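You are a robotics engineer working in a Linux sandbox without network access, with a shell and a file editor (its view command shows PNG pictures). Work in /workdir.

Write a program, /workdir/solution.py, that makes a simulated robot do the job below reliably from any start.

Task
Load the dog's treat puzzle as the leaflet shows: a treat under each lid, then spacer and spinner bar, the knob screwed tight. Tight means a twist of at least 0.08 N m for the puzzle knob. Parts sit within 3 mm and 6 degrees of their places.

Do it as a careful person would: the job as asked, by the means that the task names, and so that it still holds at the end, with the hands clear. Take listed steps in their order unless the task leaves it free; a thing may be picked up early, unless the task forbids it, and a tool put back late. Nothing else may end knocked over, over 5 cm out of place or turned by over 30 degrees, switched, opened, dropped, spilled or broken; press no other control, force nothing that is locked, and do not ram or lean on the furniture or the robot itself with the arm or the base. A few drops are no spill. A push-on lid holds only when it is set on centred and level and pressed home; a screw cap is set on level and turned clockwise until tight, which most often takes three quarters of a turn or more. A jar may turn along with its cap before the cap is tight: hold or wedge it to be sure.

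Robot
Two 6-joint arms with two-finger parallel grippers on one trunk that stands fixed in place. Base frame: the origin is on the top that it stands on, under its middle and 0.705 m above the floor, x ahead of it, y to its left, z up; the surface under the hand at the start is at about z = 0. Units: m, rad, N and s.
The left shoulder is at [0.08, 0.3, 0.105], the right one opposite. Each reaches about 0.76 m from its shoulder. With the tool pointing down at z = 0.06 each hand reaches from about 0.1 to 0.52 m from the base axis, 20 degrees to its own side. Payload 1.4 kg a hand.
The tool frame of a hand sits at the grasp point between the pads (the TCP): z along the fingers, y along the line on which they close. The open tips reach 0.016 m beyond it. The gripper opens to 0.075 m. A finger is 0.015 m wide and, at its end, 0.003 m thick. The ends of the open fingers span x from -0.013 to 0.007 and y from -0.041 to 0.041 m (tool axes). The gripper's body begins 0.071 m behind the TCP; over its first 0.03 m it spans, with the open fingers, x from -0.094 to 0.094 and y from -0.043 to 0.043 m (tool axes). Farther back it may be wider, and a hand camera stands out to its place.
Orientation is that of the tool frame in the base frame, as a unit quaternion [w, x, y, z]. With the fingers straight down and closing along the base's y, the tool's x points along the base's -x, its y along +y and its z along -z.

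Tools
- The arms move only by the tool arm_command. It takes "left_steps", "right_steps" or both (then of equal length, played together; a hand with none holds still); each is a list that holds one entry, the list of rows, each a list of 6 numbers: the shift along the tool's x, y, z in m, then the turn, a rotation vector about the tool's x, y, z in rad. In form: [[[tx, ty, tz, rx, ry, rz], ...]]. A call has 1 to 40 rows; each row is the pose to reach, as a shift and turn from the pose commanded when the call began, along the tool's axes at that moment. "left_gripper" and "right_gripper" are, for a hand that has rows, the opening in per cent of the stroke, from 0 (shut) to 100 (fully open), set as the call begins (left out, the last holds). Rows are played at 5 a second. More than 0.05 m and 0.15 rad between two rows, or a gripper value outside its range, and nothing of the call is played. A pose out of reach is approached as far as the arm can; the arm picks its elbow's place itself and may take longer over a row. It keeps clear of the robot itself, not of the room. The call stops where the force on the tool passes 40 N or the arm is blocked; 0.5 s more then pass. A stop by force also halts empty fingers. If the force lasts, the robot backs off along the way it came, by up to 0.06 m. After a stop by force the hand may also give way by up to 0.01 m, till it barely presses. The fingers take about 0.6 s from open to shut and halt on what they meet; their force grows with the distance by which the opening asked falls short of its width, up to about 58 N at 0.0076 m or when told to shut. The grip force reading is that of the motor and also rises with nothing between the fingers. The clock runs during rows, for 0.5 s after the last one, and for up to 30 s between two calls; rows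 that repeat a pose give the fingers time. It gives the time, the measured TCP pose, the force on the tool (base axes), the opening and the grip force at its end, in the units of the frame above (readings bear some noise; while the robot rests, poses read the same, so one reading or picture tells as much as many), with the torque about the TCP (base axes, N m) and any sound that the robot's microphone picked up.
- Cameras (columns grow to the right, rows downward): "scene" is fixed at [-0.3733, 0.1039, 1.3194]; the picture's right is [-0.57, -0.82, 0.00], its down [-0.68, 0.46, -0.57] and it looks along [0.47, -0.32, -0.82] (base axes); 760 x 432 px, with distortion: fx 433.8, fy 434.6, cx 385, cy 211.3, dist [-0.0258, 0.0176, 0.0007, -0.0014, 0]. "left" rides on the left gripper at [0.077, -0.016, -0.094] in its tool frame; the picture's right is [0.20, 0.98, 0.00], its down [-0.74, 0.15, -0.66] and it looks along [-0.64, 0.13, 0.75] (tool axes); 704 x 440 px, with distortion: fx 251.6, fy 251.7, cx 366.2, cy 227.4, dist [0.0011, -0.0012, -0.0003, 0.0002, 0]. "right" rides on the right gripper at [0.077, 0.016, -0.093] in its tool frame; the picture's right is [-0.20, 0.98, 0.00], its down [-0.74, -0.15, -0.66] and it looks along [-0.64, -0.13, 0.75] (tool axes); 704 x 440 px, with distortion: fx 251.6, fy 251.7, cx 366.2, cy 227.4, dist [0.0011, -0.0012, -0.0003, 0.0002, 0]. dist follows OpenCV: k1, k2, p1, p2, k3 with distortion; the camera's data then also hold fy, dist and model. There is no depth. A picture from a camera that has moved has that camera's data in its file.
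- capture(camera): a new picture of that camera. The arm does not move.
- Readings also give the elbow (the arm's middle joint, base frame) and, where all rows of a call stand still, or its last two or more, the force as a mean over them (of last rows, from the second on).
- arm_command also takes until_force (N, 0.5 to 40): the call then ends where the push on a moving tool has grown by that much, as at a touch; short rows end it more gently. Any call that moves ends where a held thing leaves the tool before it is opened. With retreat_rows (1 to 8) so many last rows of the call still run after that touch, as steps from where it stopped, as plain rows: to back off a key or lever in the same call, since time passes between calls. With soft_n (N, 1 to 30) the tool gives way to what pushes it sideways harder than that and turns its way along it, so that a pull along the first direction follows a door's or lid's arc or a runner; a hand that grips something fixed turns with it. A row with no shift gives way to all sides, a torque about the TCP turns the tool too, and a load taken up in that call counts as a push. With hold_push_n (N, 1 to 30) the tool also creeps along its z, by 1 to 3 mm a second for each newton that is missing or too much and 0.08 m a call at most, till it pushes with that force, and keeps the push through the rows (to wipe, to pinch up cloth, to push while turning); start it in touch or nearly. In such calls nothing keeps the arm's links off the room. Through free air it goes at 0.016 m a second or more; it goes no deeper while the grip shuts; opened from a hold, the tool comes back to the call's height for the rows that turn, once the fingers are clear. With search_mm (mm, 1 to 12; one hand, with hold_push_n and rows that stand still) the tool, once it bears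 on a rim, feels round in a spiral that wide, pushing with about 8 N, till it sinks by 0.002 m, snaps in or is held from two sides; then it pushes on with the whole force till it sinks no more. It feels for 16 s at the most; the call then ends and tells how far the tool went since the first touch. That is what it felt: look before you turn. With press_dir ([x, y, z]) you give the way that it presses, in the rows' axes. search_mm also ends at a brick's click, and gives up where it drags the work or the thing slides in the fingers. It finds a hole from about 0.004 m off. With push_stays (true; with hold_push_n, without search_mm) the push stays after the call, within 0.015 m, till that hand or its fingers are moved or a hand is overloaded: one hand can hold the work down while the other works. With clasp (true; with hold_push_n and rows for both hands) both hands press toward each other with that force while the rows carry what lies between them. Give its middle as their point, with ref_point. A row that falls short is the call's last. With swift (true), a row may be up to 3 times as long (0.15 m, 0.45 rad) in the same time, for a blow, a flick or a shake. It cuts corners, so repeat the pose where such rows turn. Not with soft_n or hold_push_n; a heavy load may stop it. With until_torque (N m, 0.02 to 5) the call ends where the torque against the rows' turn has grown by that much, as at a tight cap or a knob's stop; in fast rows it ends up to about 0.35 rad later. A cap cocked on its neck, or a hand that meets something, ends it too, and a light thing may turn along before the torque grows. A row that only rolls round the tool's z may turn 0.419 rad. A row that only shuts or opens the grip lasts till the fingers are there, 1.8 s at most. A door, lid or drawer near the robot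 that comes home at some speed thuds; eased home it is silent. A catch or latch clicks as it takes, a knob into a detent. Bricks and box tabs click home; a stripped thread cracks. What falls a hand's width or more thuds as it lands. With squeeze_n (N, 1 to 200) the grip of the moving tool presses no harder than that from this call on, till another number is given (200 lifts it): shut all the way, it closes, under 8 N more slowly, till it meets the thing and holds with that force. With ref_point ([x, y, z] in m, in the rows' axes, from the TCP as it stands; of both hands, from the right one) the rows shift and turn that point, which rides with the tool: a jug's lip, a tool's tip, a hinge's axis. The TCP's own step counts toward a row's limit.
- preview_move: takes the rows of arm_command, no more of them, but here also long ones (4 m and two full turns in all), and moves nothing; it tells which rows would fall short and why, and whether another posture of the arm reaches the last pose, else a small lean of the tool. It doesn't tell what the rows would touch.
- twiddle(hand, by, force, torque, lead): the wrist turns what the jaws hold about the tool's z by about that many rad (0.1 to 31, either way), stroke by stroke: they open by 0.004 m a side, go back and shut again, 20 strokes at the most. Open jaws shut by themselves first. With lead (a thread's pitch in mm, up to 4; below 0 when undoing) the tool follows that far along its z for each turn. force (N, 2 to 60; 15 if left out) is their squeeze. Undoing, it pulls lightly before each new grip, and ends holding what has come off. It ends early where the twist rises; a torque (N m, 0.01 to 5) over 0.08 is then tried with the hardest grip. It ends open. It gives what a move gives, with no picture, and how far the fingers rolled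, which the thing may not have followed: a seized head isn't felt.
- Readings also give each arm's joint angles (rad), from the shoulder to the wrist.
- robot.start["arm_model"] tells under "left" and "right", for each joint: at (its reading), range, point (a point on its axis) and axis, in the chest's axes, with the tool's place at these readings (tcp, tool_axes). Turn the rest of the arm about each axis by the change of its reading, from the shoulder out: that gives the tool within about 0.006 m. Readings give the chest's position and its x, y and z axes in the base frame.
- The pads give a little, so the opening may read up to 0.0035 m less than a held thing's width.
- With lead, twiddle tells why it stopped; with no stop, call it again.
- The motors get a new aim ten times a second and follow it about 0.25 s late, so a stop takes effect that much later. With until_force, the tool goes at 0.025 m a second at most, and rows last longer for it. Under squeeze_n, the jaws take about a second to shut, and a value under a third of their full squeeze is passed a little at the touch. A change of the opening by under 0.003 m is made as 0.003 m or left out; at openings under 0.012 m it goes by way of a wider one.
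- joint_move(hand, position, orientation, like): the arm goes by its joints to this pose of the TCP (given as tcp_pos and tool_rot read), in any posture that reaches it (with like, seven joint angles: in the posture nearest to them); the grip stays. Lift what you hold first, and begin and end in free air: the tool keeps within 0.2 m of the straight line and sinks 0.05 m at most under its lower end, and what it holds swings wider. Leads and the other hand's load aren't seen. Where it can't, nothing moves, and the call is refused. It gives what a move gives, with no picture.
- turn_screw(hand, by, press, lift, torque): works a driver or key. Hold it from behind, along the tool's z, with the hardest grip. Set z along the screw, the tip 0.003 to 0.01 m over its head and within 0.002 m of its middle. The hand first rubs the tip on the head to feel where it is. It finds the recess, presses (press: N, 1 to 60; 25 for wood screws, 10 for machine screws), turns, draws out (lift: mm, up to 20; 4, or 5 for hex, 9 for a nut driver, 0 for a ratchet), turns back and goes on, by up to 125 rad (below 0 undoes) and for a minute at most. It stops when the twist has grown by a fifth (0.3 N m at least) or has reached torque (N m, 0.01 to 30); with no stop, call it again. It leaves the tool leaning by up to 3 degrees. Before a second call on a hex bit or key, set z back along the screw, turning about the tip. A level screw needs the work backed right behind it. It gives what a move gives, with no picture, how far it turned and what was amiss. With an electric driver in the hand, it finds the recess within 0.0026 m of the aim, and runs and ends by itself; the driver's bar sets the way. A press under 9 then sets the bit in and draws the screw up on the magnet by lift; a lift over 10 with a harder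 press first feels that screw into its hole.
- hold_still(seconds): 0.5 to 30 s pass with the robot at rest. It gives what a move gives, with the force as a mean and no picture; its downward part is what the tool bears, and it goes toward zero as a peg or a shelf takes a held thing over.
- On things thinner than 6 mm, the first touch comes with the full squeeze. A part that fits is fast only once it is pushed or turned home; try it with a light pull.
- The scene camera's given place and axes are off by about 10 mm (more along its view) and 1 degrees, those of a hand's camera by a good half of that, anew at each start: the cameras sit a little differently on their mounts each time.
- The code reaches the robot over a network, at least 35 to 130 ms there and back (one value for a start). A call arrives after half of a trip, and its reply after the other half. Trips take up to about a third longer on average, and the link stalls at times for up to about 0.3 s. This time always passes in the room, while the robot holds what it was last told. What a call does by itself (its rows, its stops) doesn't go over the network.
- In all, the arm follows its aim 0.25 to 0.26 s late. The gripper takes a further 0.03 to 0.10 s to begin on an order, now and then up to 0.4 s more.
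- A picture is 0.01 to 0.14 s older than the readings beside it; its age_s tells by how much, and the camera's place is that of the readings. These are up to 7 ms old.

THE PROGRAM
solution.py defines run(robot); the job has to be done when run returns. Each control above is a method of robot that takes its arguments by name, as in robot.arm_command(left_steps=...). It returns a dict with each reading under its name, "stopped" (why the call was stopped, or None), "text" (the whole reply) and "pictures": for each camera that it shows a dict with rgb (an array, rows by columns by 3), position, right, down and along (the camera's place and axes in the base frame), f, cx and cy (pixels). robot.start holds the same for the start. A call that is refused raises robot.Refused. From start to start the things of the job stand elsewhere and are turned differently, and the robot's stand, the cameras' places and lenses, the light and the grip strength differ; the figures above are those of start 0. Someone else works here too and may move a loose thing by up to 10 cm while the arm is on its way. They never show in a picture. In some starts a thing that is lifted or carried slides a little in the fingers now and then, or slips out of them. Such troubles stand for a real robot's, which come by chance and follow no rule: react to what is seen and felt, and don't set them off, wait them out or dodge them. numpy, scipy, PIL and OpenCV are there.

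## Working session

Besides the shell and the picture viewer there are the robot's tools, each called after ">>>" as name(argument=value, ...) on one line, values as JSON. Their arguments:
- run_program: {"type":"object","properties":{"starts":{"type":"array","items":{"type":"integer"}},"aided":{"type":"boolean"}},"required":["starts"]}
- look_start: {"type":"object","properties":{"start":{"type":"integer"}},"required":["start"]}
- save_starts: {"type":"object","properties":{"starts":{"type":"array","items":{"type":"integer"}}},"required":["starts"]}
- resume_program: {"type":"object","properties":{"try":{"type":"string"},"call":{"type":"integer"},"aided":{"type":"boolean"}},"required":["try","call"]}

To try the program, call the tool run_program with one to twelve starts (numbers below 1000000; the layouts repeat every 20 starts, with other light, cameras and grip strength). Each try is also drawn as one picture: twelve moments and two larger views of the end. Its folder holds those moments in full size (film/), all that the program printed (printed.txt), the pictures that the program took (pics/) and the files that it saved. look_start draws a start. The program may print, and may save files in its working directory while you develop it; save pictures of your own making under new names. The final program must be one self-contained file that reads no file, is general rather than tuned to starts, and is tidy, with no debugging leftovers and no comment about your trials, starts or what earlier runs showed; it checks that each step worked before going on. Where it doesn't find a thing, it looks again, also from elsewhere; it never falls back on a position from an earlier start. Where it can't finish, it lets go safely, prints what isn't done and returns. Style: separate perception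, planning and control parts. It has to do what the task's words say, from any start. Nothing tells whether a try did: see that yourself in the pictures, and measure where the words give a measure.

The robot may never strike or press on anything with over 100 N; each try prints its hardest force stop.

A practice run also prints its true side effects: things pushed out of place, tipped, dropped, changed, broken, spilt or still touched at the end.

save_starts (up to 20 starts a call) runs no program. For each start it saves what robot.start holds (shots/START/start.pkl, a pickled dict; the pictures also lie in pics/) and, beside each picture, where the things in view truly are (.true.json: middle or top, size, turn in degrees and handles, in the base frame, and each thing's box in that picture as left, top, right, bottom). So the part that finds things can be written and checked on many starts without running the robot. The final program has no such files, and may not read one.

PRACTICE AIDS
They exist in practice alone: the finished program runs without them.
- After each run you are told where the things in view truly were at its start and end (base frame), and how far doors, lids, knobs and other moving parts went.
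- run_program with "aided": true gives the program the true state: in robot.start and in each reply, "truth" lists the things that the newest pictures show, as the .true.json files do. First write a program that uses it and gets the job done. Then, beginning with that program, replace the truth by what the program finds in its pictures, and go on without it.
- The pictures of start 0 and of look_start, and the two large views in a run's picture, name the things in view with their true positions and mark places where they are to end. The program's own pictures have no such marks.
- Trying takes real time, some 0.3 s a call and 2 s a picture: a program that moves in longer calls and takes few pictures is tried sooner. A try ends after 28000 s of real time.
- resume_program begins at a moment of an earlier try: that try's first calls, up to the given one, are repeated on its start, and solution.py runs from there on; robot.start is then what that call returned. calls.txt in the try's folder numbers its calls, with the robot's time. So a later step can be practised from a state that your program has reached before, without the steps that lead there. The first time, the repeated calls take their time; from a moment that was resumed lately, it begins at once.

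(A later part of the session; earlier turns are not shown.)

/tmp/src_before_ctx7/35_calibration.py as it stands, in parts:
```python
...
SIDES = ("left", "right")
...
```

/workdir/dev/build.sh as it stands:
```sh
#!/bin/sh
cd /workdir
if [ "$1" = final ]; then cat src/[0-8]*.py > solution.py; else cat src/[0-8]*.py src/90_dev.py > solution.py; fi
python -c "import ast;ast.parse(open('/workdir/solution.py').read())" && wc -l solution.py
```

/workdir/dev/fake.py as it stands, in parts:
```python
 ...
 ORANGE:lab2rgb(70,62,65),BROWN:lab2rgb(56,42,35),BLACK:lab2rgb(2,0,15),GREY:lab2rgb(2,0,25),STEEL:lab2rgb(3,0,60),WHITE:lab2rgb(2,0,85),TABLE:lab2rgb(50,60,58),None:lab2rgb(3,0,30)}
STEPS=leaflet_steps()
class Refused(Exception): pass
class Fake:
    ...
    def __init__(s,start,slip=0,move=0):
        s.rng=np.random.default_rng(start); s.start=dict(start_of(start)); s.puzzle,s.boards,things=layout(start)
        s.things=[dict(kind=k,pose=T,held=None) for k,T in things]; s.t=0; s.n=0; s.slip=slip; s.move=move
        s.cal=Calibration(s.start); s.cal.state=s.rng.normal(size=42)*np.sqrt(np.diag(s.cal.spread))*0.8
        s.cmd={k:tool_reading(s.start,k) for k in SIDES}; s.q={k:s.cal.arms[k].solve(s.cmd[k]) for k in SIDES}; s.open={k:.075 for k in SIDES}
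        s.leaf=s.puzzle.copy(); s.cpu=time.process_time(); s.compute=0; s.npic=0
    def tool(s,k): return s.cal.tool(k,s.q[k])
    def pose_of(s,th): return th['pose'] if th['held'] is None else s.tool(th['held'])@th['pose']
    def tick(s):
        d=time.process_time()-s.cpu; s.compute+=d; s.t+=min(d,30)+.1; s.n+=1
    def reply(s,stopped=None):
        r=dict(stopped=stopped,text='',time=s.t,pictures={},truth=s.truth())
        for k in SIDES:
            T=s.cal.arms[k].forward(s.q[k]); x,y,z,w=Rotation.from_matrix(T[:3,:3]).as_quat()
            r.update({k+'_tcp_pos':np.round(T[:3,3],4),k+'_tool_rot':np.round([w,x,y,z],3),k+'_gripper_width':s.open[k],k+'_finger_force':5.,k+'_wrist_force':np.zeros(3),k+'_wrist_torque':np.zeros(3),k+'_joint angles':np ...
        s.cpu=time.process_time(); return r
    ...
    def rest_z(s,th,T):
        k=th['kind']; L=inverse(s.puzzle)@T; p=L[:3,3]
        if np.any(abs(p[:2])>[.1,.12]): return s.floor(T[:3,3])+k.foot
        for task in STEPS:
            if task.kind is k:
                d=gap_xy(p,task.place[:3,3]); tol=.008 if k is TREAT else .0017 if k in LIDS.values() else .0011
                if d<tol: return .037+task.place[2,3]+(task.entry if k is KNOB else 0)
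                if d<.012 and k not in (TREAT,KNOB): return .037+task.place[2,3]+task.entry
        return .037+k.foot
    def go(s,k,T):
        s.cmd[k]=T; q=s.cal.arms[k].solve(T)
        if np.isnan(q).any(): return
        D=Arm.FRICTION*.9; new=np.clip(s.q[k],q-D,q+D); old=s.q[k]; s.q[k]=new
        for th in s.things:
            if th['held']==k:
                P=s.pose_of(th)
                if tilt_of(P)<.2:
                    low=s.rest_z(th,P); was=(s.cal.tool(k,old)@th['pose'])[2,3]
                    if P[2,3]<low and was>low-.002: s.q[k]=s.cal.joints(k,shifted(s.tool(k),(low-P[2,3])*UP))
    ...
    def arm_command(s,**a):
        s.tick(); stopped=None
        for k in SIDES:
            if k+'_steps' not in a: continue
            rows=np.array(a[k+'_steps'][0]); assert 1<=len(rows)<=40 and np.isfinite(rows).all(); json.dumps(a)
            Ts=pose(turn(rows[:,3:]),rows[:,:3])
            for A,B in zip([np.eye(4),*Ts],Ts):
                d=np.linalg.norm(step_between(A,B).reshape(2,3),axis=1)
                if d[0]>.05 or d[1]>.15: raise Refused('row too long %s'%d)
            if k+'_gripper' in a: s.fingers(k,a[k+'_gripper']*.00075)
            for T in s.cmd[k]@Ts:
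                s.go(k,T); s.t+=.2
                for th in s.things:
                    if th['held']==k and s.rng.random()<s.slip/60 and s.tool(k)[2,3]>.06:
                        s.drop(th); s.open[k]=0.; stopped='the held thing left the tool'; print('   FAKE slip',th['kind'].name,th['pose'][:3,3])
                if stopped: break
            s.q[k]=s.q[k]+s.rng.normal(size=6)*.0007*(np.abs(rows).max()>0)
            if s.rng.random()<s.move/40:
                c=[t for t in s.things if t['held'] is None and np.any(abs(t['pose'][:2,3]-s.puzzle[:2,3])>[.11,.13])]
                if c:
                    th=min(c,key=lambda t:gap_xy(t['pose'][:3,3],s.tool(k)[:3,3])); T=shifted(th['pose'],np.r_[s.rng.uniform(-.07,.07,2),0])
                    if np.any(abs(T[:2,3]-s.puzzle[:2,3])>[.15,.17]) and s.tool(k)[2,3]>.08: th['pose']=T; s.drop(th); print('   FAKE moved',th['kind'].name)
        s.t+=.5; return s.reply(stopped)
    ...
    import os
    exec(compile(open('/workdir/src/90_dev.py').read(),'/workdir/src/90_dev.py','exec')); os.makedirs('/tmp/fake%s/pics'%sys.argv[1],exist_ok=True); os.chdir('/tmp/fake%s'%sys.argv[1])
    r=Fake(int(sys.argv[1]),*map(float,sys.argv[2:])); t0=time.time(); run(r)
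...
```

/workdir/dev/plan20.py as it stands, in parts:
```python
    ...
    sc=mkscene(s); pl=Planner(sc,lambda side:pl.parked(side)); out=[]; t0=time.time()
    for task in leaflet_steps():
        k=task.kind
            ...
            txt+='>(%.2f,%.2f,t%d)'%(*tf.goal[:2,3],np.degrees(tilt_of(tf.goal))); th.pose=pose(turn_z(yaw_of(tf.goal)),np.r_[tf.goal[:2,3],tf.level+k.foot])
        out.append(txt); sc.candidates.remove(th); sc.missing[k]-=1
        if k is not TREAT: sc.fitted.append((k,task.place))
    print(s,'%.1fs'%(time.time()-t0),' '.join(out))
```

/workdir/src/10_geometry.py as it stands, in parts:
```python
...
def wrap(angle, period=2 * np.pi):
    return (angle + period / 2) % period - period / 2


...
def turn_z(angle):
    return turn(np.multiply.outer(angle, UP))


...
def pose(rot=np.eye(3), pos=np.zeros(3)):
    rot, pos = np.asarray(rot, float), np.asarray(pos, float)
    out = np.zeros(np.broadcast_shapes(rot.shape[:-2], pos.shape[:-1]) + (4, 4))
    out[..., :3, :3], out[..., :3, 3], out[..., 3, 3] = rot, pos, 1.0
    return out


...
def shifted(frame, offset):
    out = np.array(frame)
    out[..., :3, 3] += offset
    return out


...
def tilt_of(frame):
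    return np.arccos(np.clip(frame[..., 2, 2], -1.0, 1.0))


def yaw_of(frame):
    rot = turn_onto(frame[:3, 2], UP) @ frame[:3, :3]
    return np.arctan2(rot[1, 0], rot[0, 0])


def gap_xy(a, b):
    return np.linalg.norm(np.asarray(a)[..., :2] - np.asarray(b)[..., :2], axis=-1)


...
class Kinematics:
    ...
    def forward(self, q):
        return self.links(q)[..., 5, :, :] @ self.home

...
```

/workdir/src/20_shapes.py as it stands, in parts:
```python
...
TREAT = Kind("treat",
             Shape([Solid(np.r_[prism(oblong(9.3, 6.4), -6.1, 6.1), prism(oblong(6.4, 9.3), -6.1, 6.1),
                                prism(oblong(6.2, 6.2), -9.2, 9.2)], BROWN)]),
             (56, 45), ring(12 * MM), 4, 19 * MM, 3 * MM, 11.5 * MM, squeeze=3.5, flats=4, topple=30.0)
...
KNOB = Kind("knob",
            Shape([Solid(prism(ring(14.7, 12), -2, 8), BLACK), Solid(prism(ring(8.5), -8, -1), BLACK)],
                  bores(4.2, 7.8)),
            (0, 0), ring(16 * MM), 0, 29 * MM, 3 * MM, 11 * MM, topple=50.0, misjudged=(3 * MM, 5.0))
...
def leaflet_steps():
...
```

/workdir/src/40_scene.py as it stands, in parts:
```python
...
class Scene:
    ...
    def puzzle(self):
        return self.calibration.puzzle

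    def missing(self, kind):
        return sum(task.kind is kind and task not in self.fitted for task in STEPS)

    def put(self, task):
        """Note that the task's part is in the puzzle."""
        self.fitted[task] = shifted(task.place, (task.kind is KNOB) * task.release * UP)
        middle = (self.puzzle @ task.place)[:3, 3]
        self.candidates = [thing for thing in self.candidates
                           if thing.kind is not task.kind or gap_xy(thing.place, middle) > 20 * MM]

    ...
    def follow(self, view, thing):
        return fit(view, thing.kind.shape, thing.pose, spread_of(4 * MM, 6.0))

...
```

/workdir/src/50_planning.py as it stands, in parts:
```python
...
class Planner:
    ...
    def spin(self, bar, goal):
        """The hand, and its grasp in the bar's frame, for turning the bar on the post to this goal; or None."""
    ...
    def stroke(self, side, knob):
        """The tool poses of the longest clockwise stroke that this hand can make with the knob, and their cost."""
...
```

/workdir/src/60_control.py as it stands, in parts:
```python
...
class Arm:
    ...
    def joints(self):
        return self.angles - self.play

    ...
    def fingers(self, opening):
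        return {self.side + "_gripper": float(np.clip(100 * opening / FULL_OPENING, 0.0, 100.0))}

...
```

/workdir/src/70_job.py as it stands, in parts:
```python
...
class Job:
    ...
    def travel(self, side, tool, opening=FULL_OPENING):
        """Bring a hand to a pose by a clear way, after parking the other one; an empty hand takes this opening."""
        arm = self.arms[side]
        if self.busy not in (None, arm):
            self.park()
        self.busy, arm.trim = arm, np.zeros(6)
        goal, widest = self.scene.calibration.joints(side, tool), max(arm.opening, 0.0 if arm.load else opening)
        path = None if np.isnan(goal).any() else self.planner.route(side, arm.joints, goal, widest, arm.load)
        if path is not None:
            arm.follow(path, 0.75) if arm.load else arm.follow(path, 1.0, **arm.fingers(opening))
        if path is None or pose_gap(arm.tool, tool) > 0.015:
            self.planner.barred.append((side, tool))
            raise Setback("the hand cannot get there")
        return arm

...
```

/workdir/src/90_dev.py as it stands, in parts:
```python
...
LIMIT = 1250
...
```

```bash
cd /workdir && python - <<'EOF'
def sub(path, old, new):
    s = open(path).read()
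    assert s.count(old) == 1, (path, old, s.count(old))
    open(path, 'w').write(s.replace(old, new))
F='dev/fake.py'
sub(F,"STEPS=leaflet_steps()\n","ALL=STEPS\n")
s=open(F).read().replace("for task in STEPS","for task in ALL"); open(F,'w').write(s)
sub(F,"(task.entry if k is KNOB else 0)","(max(task.release-th.get('screw',0)*.0002,0) if k is KNOB else 0)")
sub(F,"if d<.012 and k not in (TREAT,KNOB): return","if d<.012 and k is not TREAT: return")
sub(F,"""                P=s.pose_of(th)
                if tilt_of(P)<.2:
""","""                P=s.pose_of(th); was=s.cal.tool(k,old)@th['pose']
                if th['kind'] is KNOB and (th.get('screw',0)>.3 or (gap_xy(P[:3,3],s.puzzle[:3,3])<.0012 and P[2,3]<s.rest_z(th,P)+.0005)):
                    d=-wrap(yaw_of(P)-yaw_of(was)); th['screw']=max(th.get('screw',0)+d,0)
                    if th['screw']>37.5: th['screw']=37.5; s.tq=.25 if d>.005 else s.tq
                    if th['screw']>.3:
                        p=np.r_[s.puzzle[:2,3],0]; p[2]=s.rest_z(th,pose(pos=p)); s.q[k]=s.cal.joints(k,shifted(s.tool(k),p-P[:3,3])); continue
                if tilt_of(P)<.2:
""")
sub(F,"k+'_wrist_torque':np.zeros(3)","k+'_wrist_torque':np.array([0,0,s.tq])")
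sub(F,"s.t=0; s.n=0;","s.t=0; s.n=0; s.tq=0.;")
sub(F,"s.tick(); stopped=None\n","s.tick(); stopped=None; s.tq=0.\n")
sub(F,"""                if stopped: break
""","""                if s.tq>a.get('until_torque',9): stopped='the torque grew'
                if stopped: s.cmd[k]=s.cal.arms[k].forward(s.q[k]); break
""")
sub(F,"s.tool(k)[2,3]>.06:","s.tool(k)[2,3]>.06 and not th.get('screw'):")
sub(F,"os.chdir('/tmp/fake%s'%sys.argv[1])","os.chdir('/tmp/fake%s'%sys.argv[1]); LIMIT=3000")
P='dev/plan20.py'
sub(P,"for task in leaflet_steps():","for task in STEPS:")
sub(P,"""sc.missing[k]-=1
        if k is not TREAT: sc.fitted.append((k,task.place))
""","""sc.put(task)
    out.append('stroke '+' '.join('%s%d/%.1f'%(side[0],len(st[0]),st[1]) for side in SIDES for st in [pl.stroke(side,sc.puzzle@task.place)]))
    bar=sc.puzzle@STEPS[9].place; sp=pl.spin(bar@pose(turn_z(.3)),bar); out.append('spin %s'%(sp and sp[0]))
""")
EOF
(cd dev && timeout 560 python fake.py 0 > /tmp/f0.txt 2>&1 &) ; cd dev && timeout 560 python plan20.py 2>&1 | cut -c1-330; sleep 20; cat /tmp/f0.txt
```

```text
0 5.2s tre:r0.1(0) tre:r0.1(0) tre:r0.1(0) tre:r0.1(0) hex:l4.7(15)>(0.28,0.02,t0)r0.0(0) tri:r0.6(17) squ:l2.3(29) rou:l0.3(6) spa:r0.0(0) spi:l6.4(12)>(0.20,0.02,t0)r0.6(0) kno:r0.3(0) stroke l19/inf r15/3.5 spin right
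1 5.8s tre:r0.1(0) tre:r0.2(0) tre:r0.1(0) tre:r0.1(0) hex:l4.8(25) tri:l0.2(6) squ:l0.8(10) rou:l0.1(0) spa:r8.9(36)>(0.36,-0.32,t11)r0.1(6) spi:l2.2(12) kno:r7.2(25)>(0.30,-0.48,t17)r0.2(0) stroke l1/50.8 r15/3.5 spin left
2 3.5s tre:r0.3(0) tre:r0.2(6) tre:r0.1(0) tre:r0.1(0) hex:l1.6(23) tri:l0.2(6) squ:l0.5(12) rou:l0.1(0) spa:r7.8(30)>(0.36,-0.32,t11)r0.1(5) spi:l1.6(12) kno:r0.2(0) stroke l1/50.8 r15/3.5 spin left
3 4.9s tre:r0.6(22) tre:r0.1(0) tre:r0.0(0) tre:r0.1(0) hex:l6.7(24)>(0.14,-0.00,t0)r0.1(0) tri:r0.3(10) squ:r0.2(6) rou:r0.4(12) spa:r0.1(6) spi:l5.5(23)>(0.28,-0.08,t0)r0.6(0) kno:r4.3(29)>(0.32,-0.46,t11)r0.0(0) stroke l19/inf r15/3.5 spin right
4 4.5s tre:r0.1(0) tre:r0.2(0) tre:r0.1(0) tre:r0.1(0) hex:l3.6(23) tri:l0.2(6) squ:l0.5(12) rou:l0.0(0) spa:r0.1(6) spi:l4.4(23) kno:r7.4(20)>(0.28,-0.50,t23)r0.2(0) stroke l1/50.8 r15/3.5 spin left
5 5.3s tre:r0.0(0) tre:r0.1(0) tre:r0.1(0) tre:r0.1(0) hex:l2.9(5)>(0.30,0.00,t0)r0.0(0) tri:r0.1(0) squ:r0.5(9) rou:r0.5(12) spa:r0.1(6) spi:l8.0(9)>(0.18,-0.06,t0)r0.7(0) kno:r3.7(23)>(0.32,-0.46,t5)r0.0(0) stroke l19/inf r15/3.5 spin right
6 4.6s tre:r0.1(0) tre:r0.1(0) tre:r0.0(0) tre:r0.9(17) hex:l8.3(0)>(0.28,0.00,t0)r0.0(0) tri:r0.9(17) squ:r0.2(10) rou:r0.5(12) spa:r0.1(6) spi:l12.8(16)>(0.32,0.10,t0)r1.4(12) kno:r3.4(17)>(0.32,-0.46,t5)r0.0(0) stroke l19/inf r15/3.5 spin right
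7 3.4s tre:r0.1(0) tre:r0.2(0) tre:r0.1(0) tre:r0.1(0) hex:l5.8(22) tri:l0.2(5) squ:l1.5(22) rou:l0.0(0) spa:r0.1(6) spi:l2.2(17) kno:r0.7(0) stroke l1/50.8 r15/3.5 spin left
8 4.7s tre:r0.1(0) tre:r0.1(0) tre:r0.1(0) tre:none hex:l2.8(0)>(0.26,0.02,t0)r0.0(0) tri:r0.4(11) squ:l2.3(29) rou:l0.3(6) spa:r0.0(0) spi:l3.9(0)>(0.20,0.02,t0)r0.6(0) kno:r0.0(0) stroke l19/inf r15/3.5 spin right
9 3.9s tre:r0.1(0) tre:r0.0(0) tre:r0.1(0) tre:r0.1(0) hex:r1.9(23) tri:r0.6(12) squ:r0.1(0) rou:r0.4(12) spa:r0.0(0) spi:l4.6(12)>(0.18,-0.06,t0)r0.7(0) kno:r0.8(0) stroke l19/inf r15/3.5 spin right
10 4.0s tre:r1.0(25) tre:r0.1(0) tre:r0.1(0) tre:r0.1(0) hex:l2.8(0)>(0.24,0.02,t0)r0.0(0) tri:r0.4(6) squ:r2.2(23) rou:l0.2(6) spa:r0.0(0) spi:l2.9(23) kno:r7.6(21)>(0.36,-0.42,t29)r0.0(0) stroke l19/inf r15/3.5 spin left
11 4.1s tre:r0.1(0) tre:r0.2(0) tre:r0.2(0) tre:r0.1(0) hex:l1.5(23) tri:l0.4(14) squ:l0.6(12) rou:l0.0(0) spa:r0.1(6) spi:l4.2(6)>(0.40,0.32,t0)l1.0(12) kno:r3.3(12)>(0.34,-0.42,t6)r0.2(0) stroke l1/50.8 r15/3.5 spin left
12 5.1s tre:r0.1(0) tre:r0.1(0) tre:r0.1(0) tre:r0.1(0) hex:l2.9(0)>(0.26,0.02,t0)r0.0(0) tri:r0.8(17) squ:r0.2(6) rou:l0.3(6) spa:r0.0(0) spi:l4.2(6)>(0.20,0.02,t0)r0.6(0) kno:r3.2(17)>(0.34,-0.44,t5)r0.0(0) stroke l19/inf r15/3.5 spin right
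13 3.7s tre:r0.2(0) tre:l0.2(0) tre:r0.1(0) tre:r0.6(6) hex:l1.5(8) tri:l0.0(0) squ:l0.1(0) rou:l0.0(0) spa:r0.6(12) spi:l0.5(6) kno:r2.9(0)>(0.18,-0.08,t0)l0.0(0) stroke l15/3.5 r1/50.8 spin left
14 3.6s tre:r0.3(0) tre:r0.5(0) tre:r0.4(0) tre:r0.1(0) hex:l1.5(23) tri:l0.5(19) squ:l0.5(11) rou:l0.1(0) spa:r0.1(6) spi:l8.4(7)>(0.40,0.30,t0)l1.0(12) kno:r0.9(0) stroke l1/50.8 r15/3.5 spin left
15 4.6s tre:r0.9(27) tre:r0.1(0) tre:r0.4(12) tre:r0.1(0) hex:l2.9(0)>(0.26,0.02,t0)r0.1(0) tri:l0.9(5) squ:r1.5(23) rou:l0.3(6) spa:r0.0(0) spi:l3.8(0)>(0.20,0.02,t0)r0.6(0) kno:none stroke l19/inf r15/3.4 spin left
16 3.6s tre:r0.0(0) tre:r0.2(0) tre:r0.1(0) tre:r0.1(0) hex:l2.8(0)>(0.24,0.02,t0)r0.0(0) tri:l0.8(12) squ:l2.3(30) rou:l0.2(6) spa:r0.0(0) spi:l2.9(23) kno:r0.5(0) stroke l19/inf r15/3.5 spin left
17 3.1s tre:r0.1(0) tre:r0.2(0) tre:r0.1(0) tre:none hex:l1.6(23) tri:l0.2(6) squ:l0.8(16) rou:l0.0(0) spa:r0.1(6) spi:l3.5(30) kno:r0.9(0) stroke l1/50.8 r15/3.5 spin left
18 2.6s tre:r3.0(11) tre:r0.7(21) tre:r0.2(6) tre:r0.1(0) hex:l1.6(23) tri:l0.2(0) squ:l0.5(11) rou:l0.1(0) spa:r0.1(6) spi:l1.5(12) kno:r0.2(0) stroke l1/50.8 r15/3.5 spin left
19 2.7s tre:r0.1(0) tre:r0.7(11) tre:r0.1(0) tre:none hex:l1.5(23) tri:l0.2(6) squ:l0.5(12) rou:l0.0(0) spa:r0.1(6) spi:l1.0(12) kno:r3.1(11)>(0.32,-0.46,t5)r0.2(0) stroke l1/50.8 r15/3.5 spin left
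Traceback (most recent call last):
  File "/workdir/src/90_dev.py", line 94, in run
    try: _run(REC)
         ~~~~^^^^^
  File "/workdir/src/70_job.py", line 470, in run
    job.load_puzzle()
    ~~~~~~~~~~~~~~~^^
  File "/workdir/src/70_job.py", line 450, in load_puzzle
    self.persist(action, task)
    ~~~~~~~~~~~~^^^^^^^^^^^^^^
  File "/workdir/src/90_dev.py", line 47, in g
    r = f(*a, **k)
  File "/workdir/src/70_job.py", line 414, in persist
    if action(task):
       ~~~~~~^^^^^^
  File "/workdir/src/70_job.py", line 434, in advance
    self.tighten(task)
    ~~~~~~~~~~~~^^^^^^
  File "/workdir/src/70_job.py", line 374, in tighten
    if (stopped or count > 12) and self.firm_twist(arm):
                                   ~~~~~~~~~~~~~~~^^^^^
  File "/workdir/src/90_dev.py", line 48, in g
    if after: after(r, *a, **k)
              ~~~~~^^^^^^^^^^^^
  File "/workdir/src/90_dev.py", line 80, in <lambda>
    hook(Job, 'firm_twist', lambda r, job, arm: say('  firm', r, [e['reply'][arm.side + '_wrist_torque'][2] for e in LOG if e['ev'] == 'call'][-5:]))
                                                                  ~~~~~~~~~~^^^^^^^^^^^^^^^^^^^^^^^^^^^^
KeyError: 'right_wrist_torque'

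END 656 s, compute 44 s, 0 setbacks, 1 pecks
sim 656 s, compute 44 s, calls 374, pics 130, real 101
round lid [-49.87  62.07  10.5 ] yaw -15; treat [-51.3  -61.27 -19.8 ] yaw 90; square lid [-50.42 -61.25  10.5 ] yaw -180; treat [-51.77  62.11 -19.8 ] yaw 90; triangular lid [44.38 62.81 10.5 ] yaw 0; treat [ 48.81 -61.84 -19.8 ] yaw 0; hexagonal lid [ 50.9  -61.56  10.5 ] yaw 0; treat [ 44.49  62.44 -19.8 ] yaw -90; spacer [-0.05  0.22 19.1 ] yaw 84; spinner bar [-0.17 -0.52 43.2 ] yaw 90; knob [-0.18 -0.4  56.91] yaw -71; 
```

```bash
cd /workdir && sed -i "s/\[e\['reply'\]\[arm.side + '_wrist_torque'\]\[2\] for e in LOG if e\['ev'\] == 'call'\]/[e['reply'][arm.side + '_wrist_torque'][2] for e in LOG if e['ev'] == 'call' and e['name'] != 'capture']/" src/90_dev.py && tail -75 /tmp/fake0/trace.txt | cut -c1-170; cd dev; (timeout 560 python fake.py 1 0.4 0.5 > /tmp/f1.txt 2>&1 &); timeout 560 python fake.py 13 0.4 0.5 > /tmp/f13.txt 2>&1; sleep 15; cat /tmp/f1.txt /tmp/f13.txt
```

```text
263 419s   load True loc 1 hand [-0.6 -0.1 10.8] bias [0.3 0.0 -0.4] puz [0.0 0.6 41.9] tilt [0.0] w 25.0 err [-2.0 -0.2 0.1] yaw [0.0] tilt 0/0
266 422s   measured spinner bar sup 0.89 share 0.67 [-0.2 0.4 -0.2] [0.1 -0.2 0.1] err [-2.2 -0.5 -0.1] yaw [0.0] tilt 0/0
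266 422s   bar yaw [0.1]
266 422s == TASK advance knob
266 422s   look_at [351.2 -625.4 20.8] 0.17
268 428s   plan ('right', -0.1, 'lean', '[0.0]', '') [352.8 -628.3 16.9] ev 0.66 err [-1.2 -1.3 -0.1] yaw - tilt 0/0
270 430s   plan ('right', -0.7, 'lean', '[0.0]', '') [353.0 -628.4 16.9] ev 0.68 err [-1.0 -1.4 -0.1] yaw - tilt 0/0
274 435s   grip w 28.0 f 5.0
276 437s   load True loc False hand [2.2 -0.0 15.5] bias [0.2 0.0 -0.2] puz [37.8 -464.8 28.6] tilt [0.3] w 28.0 err [-0.8 -1.5 -0.1] yaw - tilt 0/0
278 443s   load True loc 1 hand [2.2 -0.1 15.5] bias [0.1 -0.0 -0.0] puz [-0.3 0.6 81.3] tilt [0.2] w 28.0 err [-1.0 -1.0 -0.7] yaw - tilt 0/0
280 445s   load True loc 0 hand [2.2 -0.2 15.5] bias [-0.0 -0.0 0.1] puz [0.8 0.2 71.3] tilt [0.2] w 28.0 err [-0.9 -1.0 -0.9] yaw - tilt 0/0
282 447s   load True loc 0 hand [2.2 -0.2 15.5] bias [-0.1 -0.0 0.2] puz [0.2 -0.1 72.1] tilt [0.2] w 28.0 err [-0.9 -1.0 -0.9] yaw - tilt 0/0
283 449s   descended 17.9 F [0. 0. 0.]
284 449s   load True loc 1 hand [2.2 -0.2 15.5] bias [-0.1 -0.0 0.2] puz [0.2 -0.6 67.2] tilt [0.3] w 28.0 err [-0.9 -0.9 -0.8] yaw - tilt 0/0
284 449s   PECK felt 0.2
286 452s   load True loc 0 hand [2.2 -0.2 15.4] bias [-0.2 -0.1 0.3] puz [-0.7 0.3 71.6] tilt [0.1] w 28.0 err [-0.9 -1.0 -0.7] yaw - tilt 0/0
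288 454s   load True loc 0 hand [2.2 -0.2 15.4] bias [-0.2 -0.1 0.3] puz [-0.1 0.2 71.1] tilt [0.1] w 28.0 err [-0.9 -1.1 -0.8] yaw - tilt 0/0
289 456s   descended 16.9 F [0. 0. 0.]
290 456s   load True loc 0 hand [2.2 -0.2 15.4] bias [-0.2 -0.1 0.4] puz [-0.0 0.5 62.3] tilt [0.2] w 28.0 err [-0.9 -1.0 -0.7] yaw - tilt 0/0
291 460s   twist False j6 1.60 Tz 0.0
292 460s   load True loc 4 hand [2.2 -0.2 15.4] bias [-0.2 -0.1 0.4] puz [0.1 -0.1 62.8] tilt [0.5] w 28.0 err [-2.1 -1.8 -0.6] yaw - tilt 0/0
294 462s   load True loc 3 hand [2.2 -0.1 15.4] bias [-0.2 -0.1 0.4] puz [-0.2 -0.5 62.8] tilt [0.4] w 28.0 err [-2.3 -1.8 -0.6] yaw - tilt 0/0
301 474s   measured knob sup 0.71 share 1.00 [-0.7 0.9 -2.2] [-0.5 0.4 2.8] err [-3.0 -0.2 -1.8] yaw - tilt 1/0
301 474s   measured knob sup 0.68 share 1.00 [-0.7 0.9 -2.2] [-0.8 1.3 -9.0] err [-3.0 -0.3 -1.8] yaw - tilt 1/0
301 474s   knob height [7.4]
303 477s   grip w 28.0 f 5.0
305 485s   twist False j6 1.68 Tz 0.0
309 494s   measured knob sup 0.73 share 1.00 [-1.1 1.2 -2.1] [-0.7 -0.0 2.6] err [-3.0 -0.0 -1.0] yaw - tilt 1/0
309 494s   measured knob sup 0.68 share 1.00 [-1.1 1.2 -2.1] [-1.3 1.0 -8.6] err [-2.9 -0.0 -1.0] yaw - tilt 2/0
309 494s   knob height [7.7]
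310 495s   grip w 28.0 f 5.0
312 503s   twist False j6 1.67 Tz 0.0
316 512s   measured knob sup 0.74 share 1.00 [-1.0 1.7 -2.5] [-0.6 -0.2 3.3] err [-3.0 0.1 -0.9] yaw - tilt 1/0
316 512s   measured knob sup 0.69 share 1.00 [-1.0 1.6 -2.5] [-1.0 0.6 -8.7] err [-3.0 0.0 -0.9] yaw - tilt 1/0
316 512s   knob height [7.5]
317 514s   grip w 28.0 f 5.0
319 522s   twist False j6 1.67 Tz 0.0
323 531s   measured knob sup 0.72 share 1.00 [-0.8 1.5 -3.0] [-0.3 -0.2 3.8] err [-3.0 0.0 -0.9] yaw - tilt 0/0
323 531s   measured knob sup 0.71 share 1.00 [-0.8 1.5 -2.9] [-1.1 0.8 -9.1] err [-3.0 -0.0 -0.8] yaw - tilt 1/0
323 531s   knob height [6.5]
324 532s   grip w 28.0 f 5.0
326 540s   twist False j6 1.67 Tz 0.0
330 549s   measured knob sup 0.73 share 1.00 [-0.8 0.9 -3.1] [-0.8 -0.3 4.1] err [-3.0 0.1 -0.9] yaw - tilt 1/0
330 549s   measured knob sup 0.72 share 1.00 [-0.7 0.8 -3.0] [-1.4 0.4 -9.1] err [-3.0 0.1 -0.8] yaw - tilt 1/0
330 549s   knob height [5.0]
331 550s   grip w 28.0 f 5.0
333 558s   twist False j6 1.67 Tz 0.0
337 567s   measured knob sup 0.73 share 1.00 [-0.7 1.1 -2.8] [-0.9 -0.6 4.2] err [-3.0 0.1 -0.9] yaw - tilt 1/0
337 567s   measured knob sup 0.71 share 1.00 [-0.7 1.1 -2.7] [-1.5 0.1 -8.8] err [-3.0 0.1 -0.8] yaw - tilt 1/0
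337 567s   knob height [4.5]
338 568s   grip w 28.0 f 5.0
340 576s   twist False j6 1.67 Tz 0.0
344 585s   measured knob sup 0.74 share 1.00 [-1.0 1.2 -2.7] [-0.8 -0.2 5.1] err [-3.1 0.1 -0.9] yaw - tilt 1/0
344 585s   measured knob sup 0.74 share 1.00 [-0.9 1.2 -2.7] [-0.8 -0.3 -9.3] err [-3.1 0.1 -0.9] yaw - tilt 1/0
344 585s   knob height [4.0]
345 587s   grip w 28.0 f 5.0
347 595s   twist False j6 1.67 Tz 0.0
351 604s   measured knob sup 0.73 share 1.00 [-0.9 1.2 -2.7] [-1.0 -0.1 5.2] err [-3.0 0.1 -0.8] yaw - tilt 1/0
351 604s   measured knob sup 0.73 share 1.00 [-0.9 1.1 -2.7] [-1.3 0.3 -8.6] err [-3.0 0.1 -0.7] yaw - tilt 1/0
351 604s   knob height [3.3]
352 605s   grip w 28.0 f 5.0
354 613s   twist False j6 1.67 Tz 0.0
358 622s   measured knob sup 0.74 share 1.00 [-0.7 1.4 -2.9] [-0.2 -0.4 5.2] err [-3.1 0.1 -0.9] yaw - tilt 0/0
358 622s   measured knob sup 0.73 share 1.00 [-0.7 1.4 -2.9] [-0.7 0.5 -8.3] err [-3.1 0.1 -0.9] yaw - tilt 1/0
358 622s   knob height [2.5]
359 623s   grip w 28.0 f 5.0
361 631s   twist False j6 1.67 Tz 0.0
365 640s   measured knob sup 0.74 share 1.00 [-0.8 1.4 -2.9] [-0.3 -0.2 5.4] err [-3.1 0.2 -0.9] yaw - tilt 0/0
365 640s   measured knob sup 0.74 share 1.00 [-0.8 1.3 -2.8] [-0.8 0.2 -8.4] err [-3.1 0.2 -0.8] yaw - tilt 1/0
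365 640s   knob height [2.0]
366 641s   grip w 28.0 f 5.0
368 648s STOPPED arm_command the torque grew
368 648s SETBACK the torque grew
368 648s   twist True j6 1.13 Tz 0.25
369 649s   grip w 28.0 f 5.0
   FAKE moved triangular lid
   FAKE moved knob
END 669 s, compute 49 s, 3 setbacks, 3 pecks
sim 669 s, compute 49 s, calls 394, pics 138, real 111
round lid [-50.52  62.7   10.5 ] yaw -106; treat [ 42.35  62.67 -19.8 ] yaw -90; square lid [-51.22 -61.8   10.5 ] yaw -0; treat [-51.03  60.91 -19.8 ] yaw -91; triangular lid [45.76 62.3  10.5 ] yaw 120; treat [-50.73 -61.78 -19.8 ] yaw -91; hexagonal lid [ 50.68 -61.93  10.5 ] yaw 60; treat [ 48.76 -61.71 -19.8 ] yaw 89; spacer [-0.03  0.41 19.1 ] yaw 121; spinner bar [-0.22 -0.04 43.2 ] yaw -90; knob [-0.55 -0.32 57.2 ] yaw -7;    FAKE slip treat [0.31 0.15 0.02]
   FAKE slip treat [0.22 0.03 0.02]
   FAKE slip spacer [0.26 0.09 0.12]
Stopped: no spacer is to be found. Not done: spacer, spinner bar, knob.
END 566 s, compute 59 s, 3 setbacks, 2 pecks
sim 566 s, compute 59 s, calls 307, pics 122, real 115
round lid [-50.06  62.42  10.5 ] yaw -165; treat [ 49.14 -62.95 -19.8 ] yaw -90; square lid [-49.62 -61.22  10.5 ] yaw 90; triangular lid [45.81 62.11 10.5 ] yaw 120; treat [-50.56 -62.69 -19.8 ] yaw 90; hexagonal lid [ 49.72 -61.8   10.5 ] yaw -180; treat [-50.14  60.25 -19.8 ] yaw 1; spacer [-2.34 -2.76 79.1 ] yaw 88; spinner bar [185. 365. -21.] yaw 12; knob [   5. -466.  -19.] yaw -170; treat [ 44.57  60.04 -19.8 ] yaw -90; 
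```

```bash
cd /workdir && python - <<'EOF'
def sub(path, old, new):
    s = open(path).read()
    assert s.count(old) == 1, (path, old, s.count(old))
    open(path, 'w').write(s.replace(old, new))
sub('src/70_job.py','''            arm.follow(path, 0.75) if arm.load else arm.follow(path, 1.0, **arm.fingers(opening))
''','''            arm.follow(path, **({"pace": 0.75} if arm.load else arm.fingers(opening)))
''')
EOF
dev/build.sh
```

```text
2364 solution.py
```

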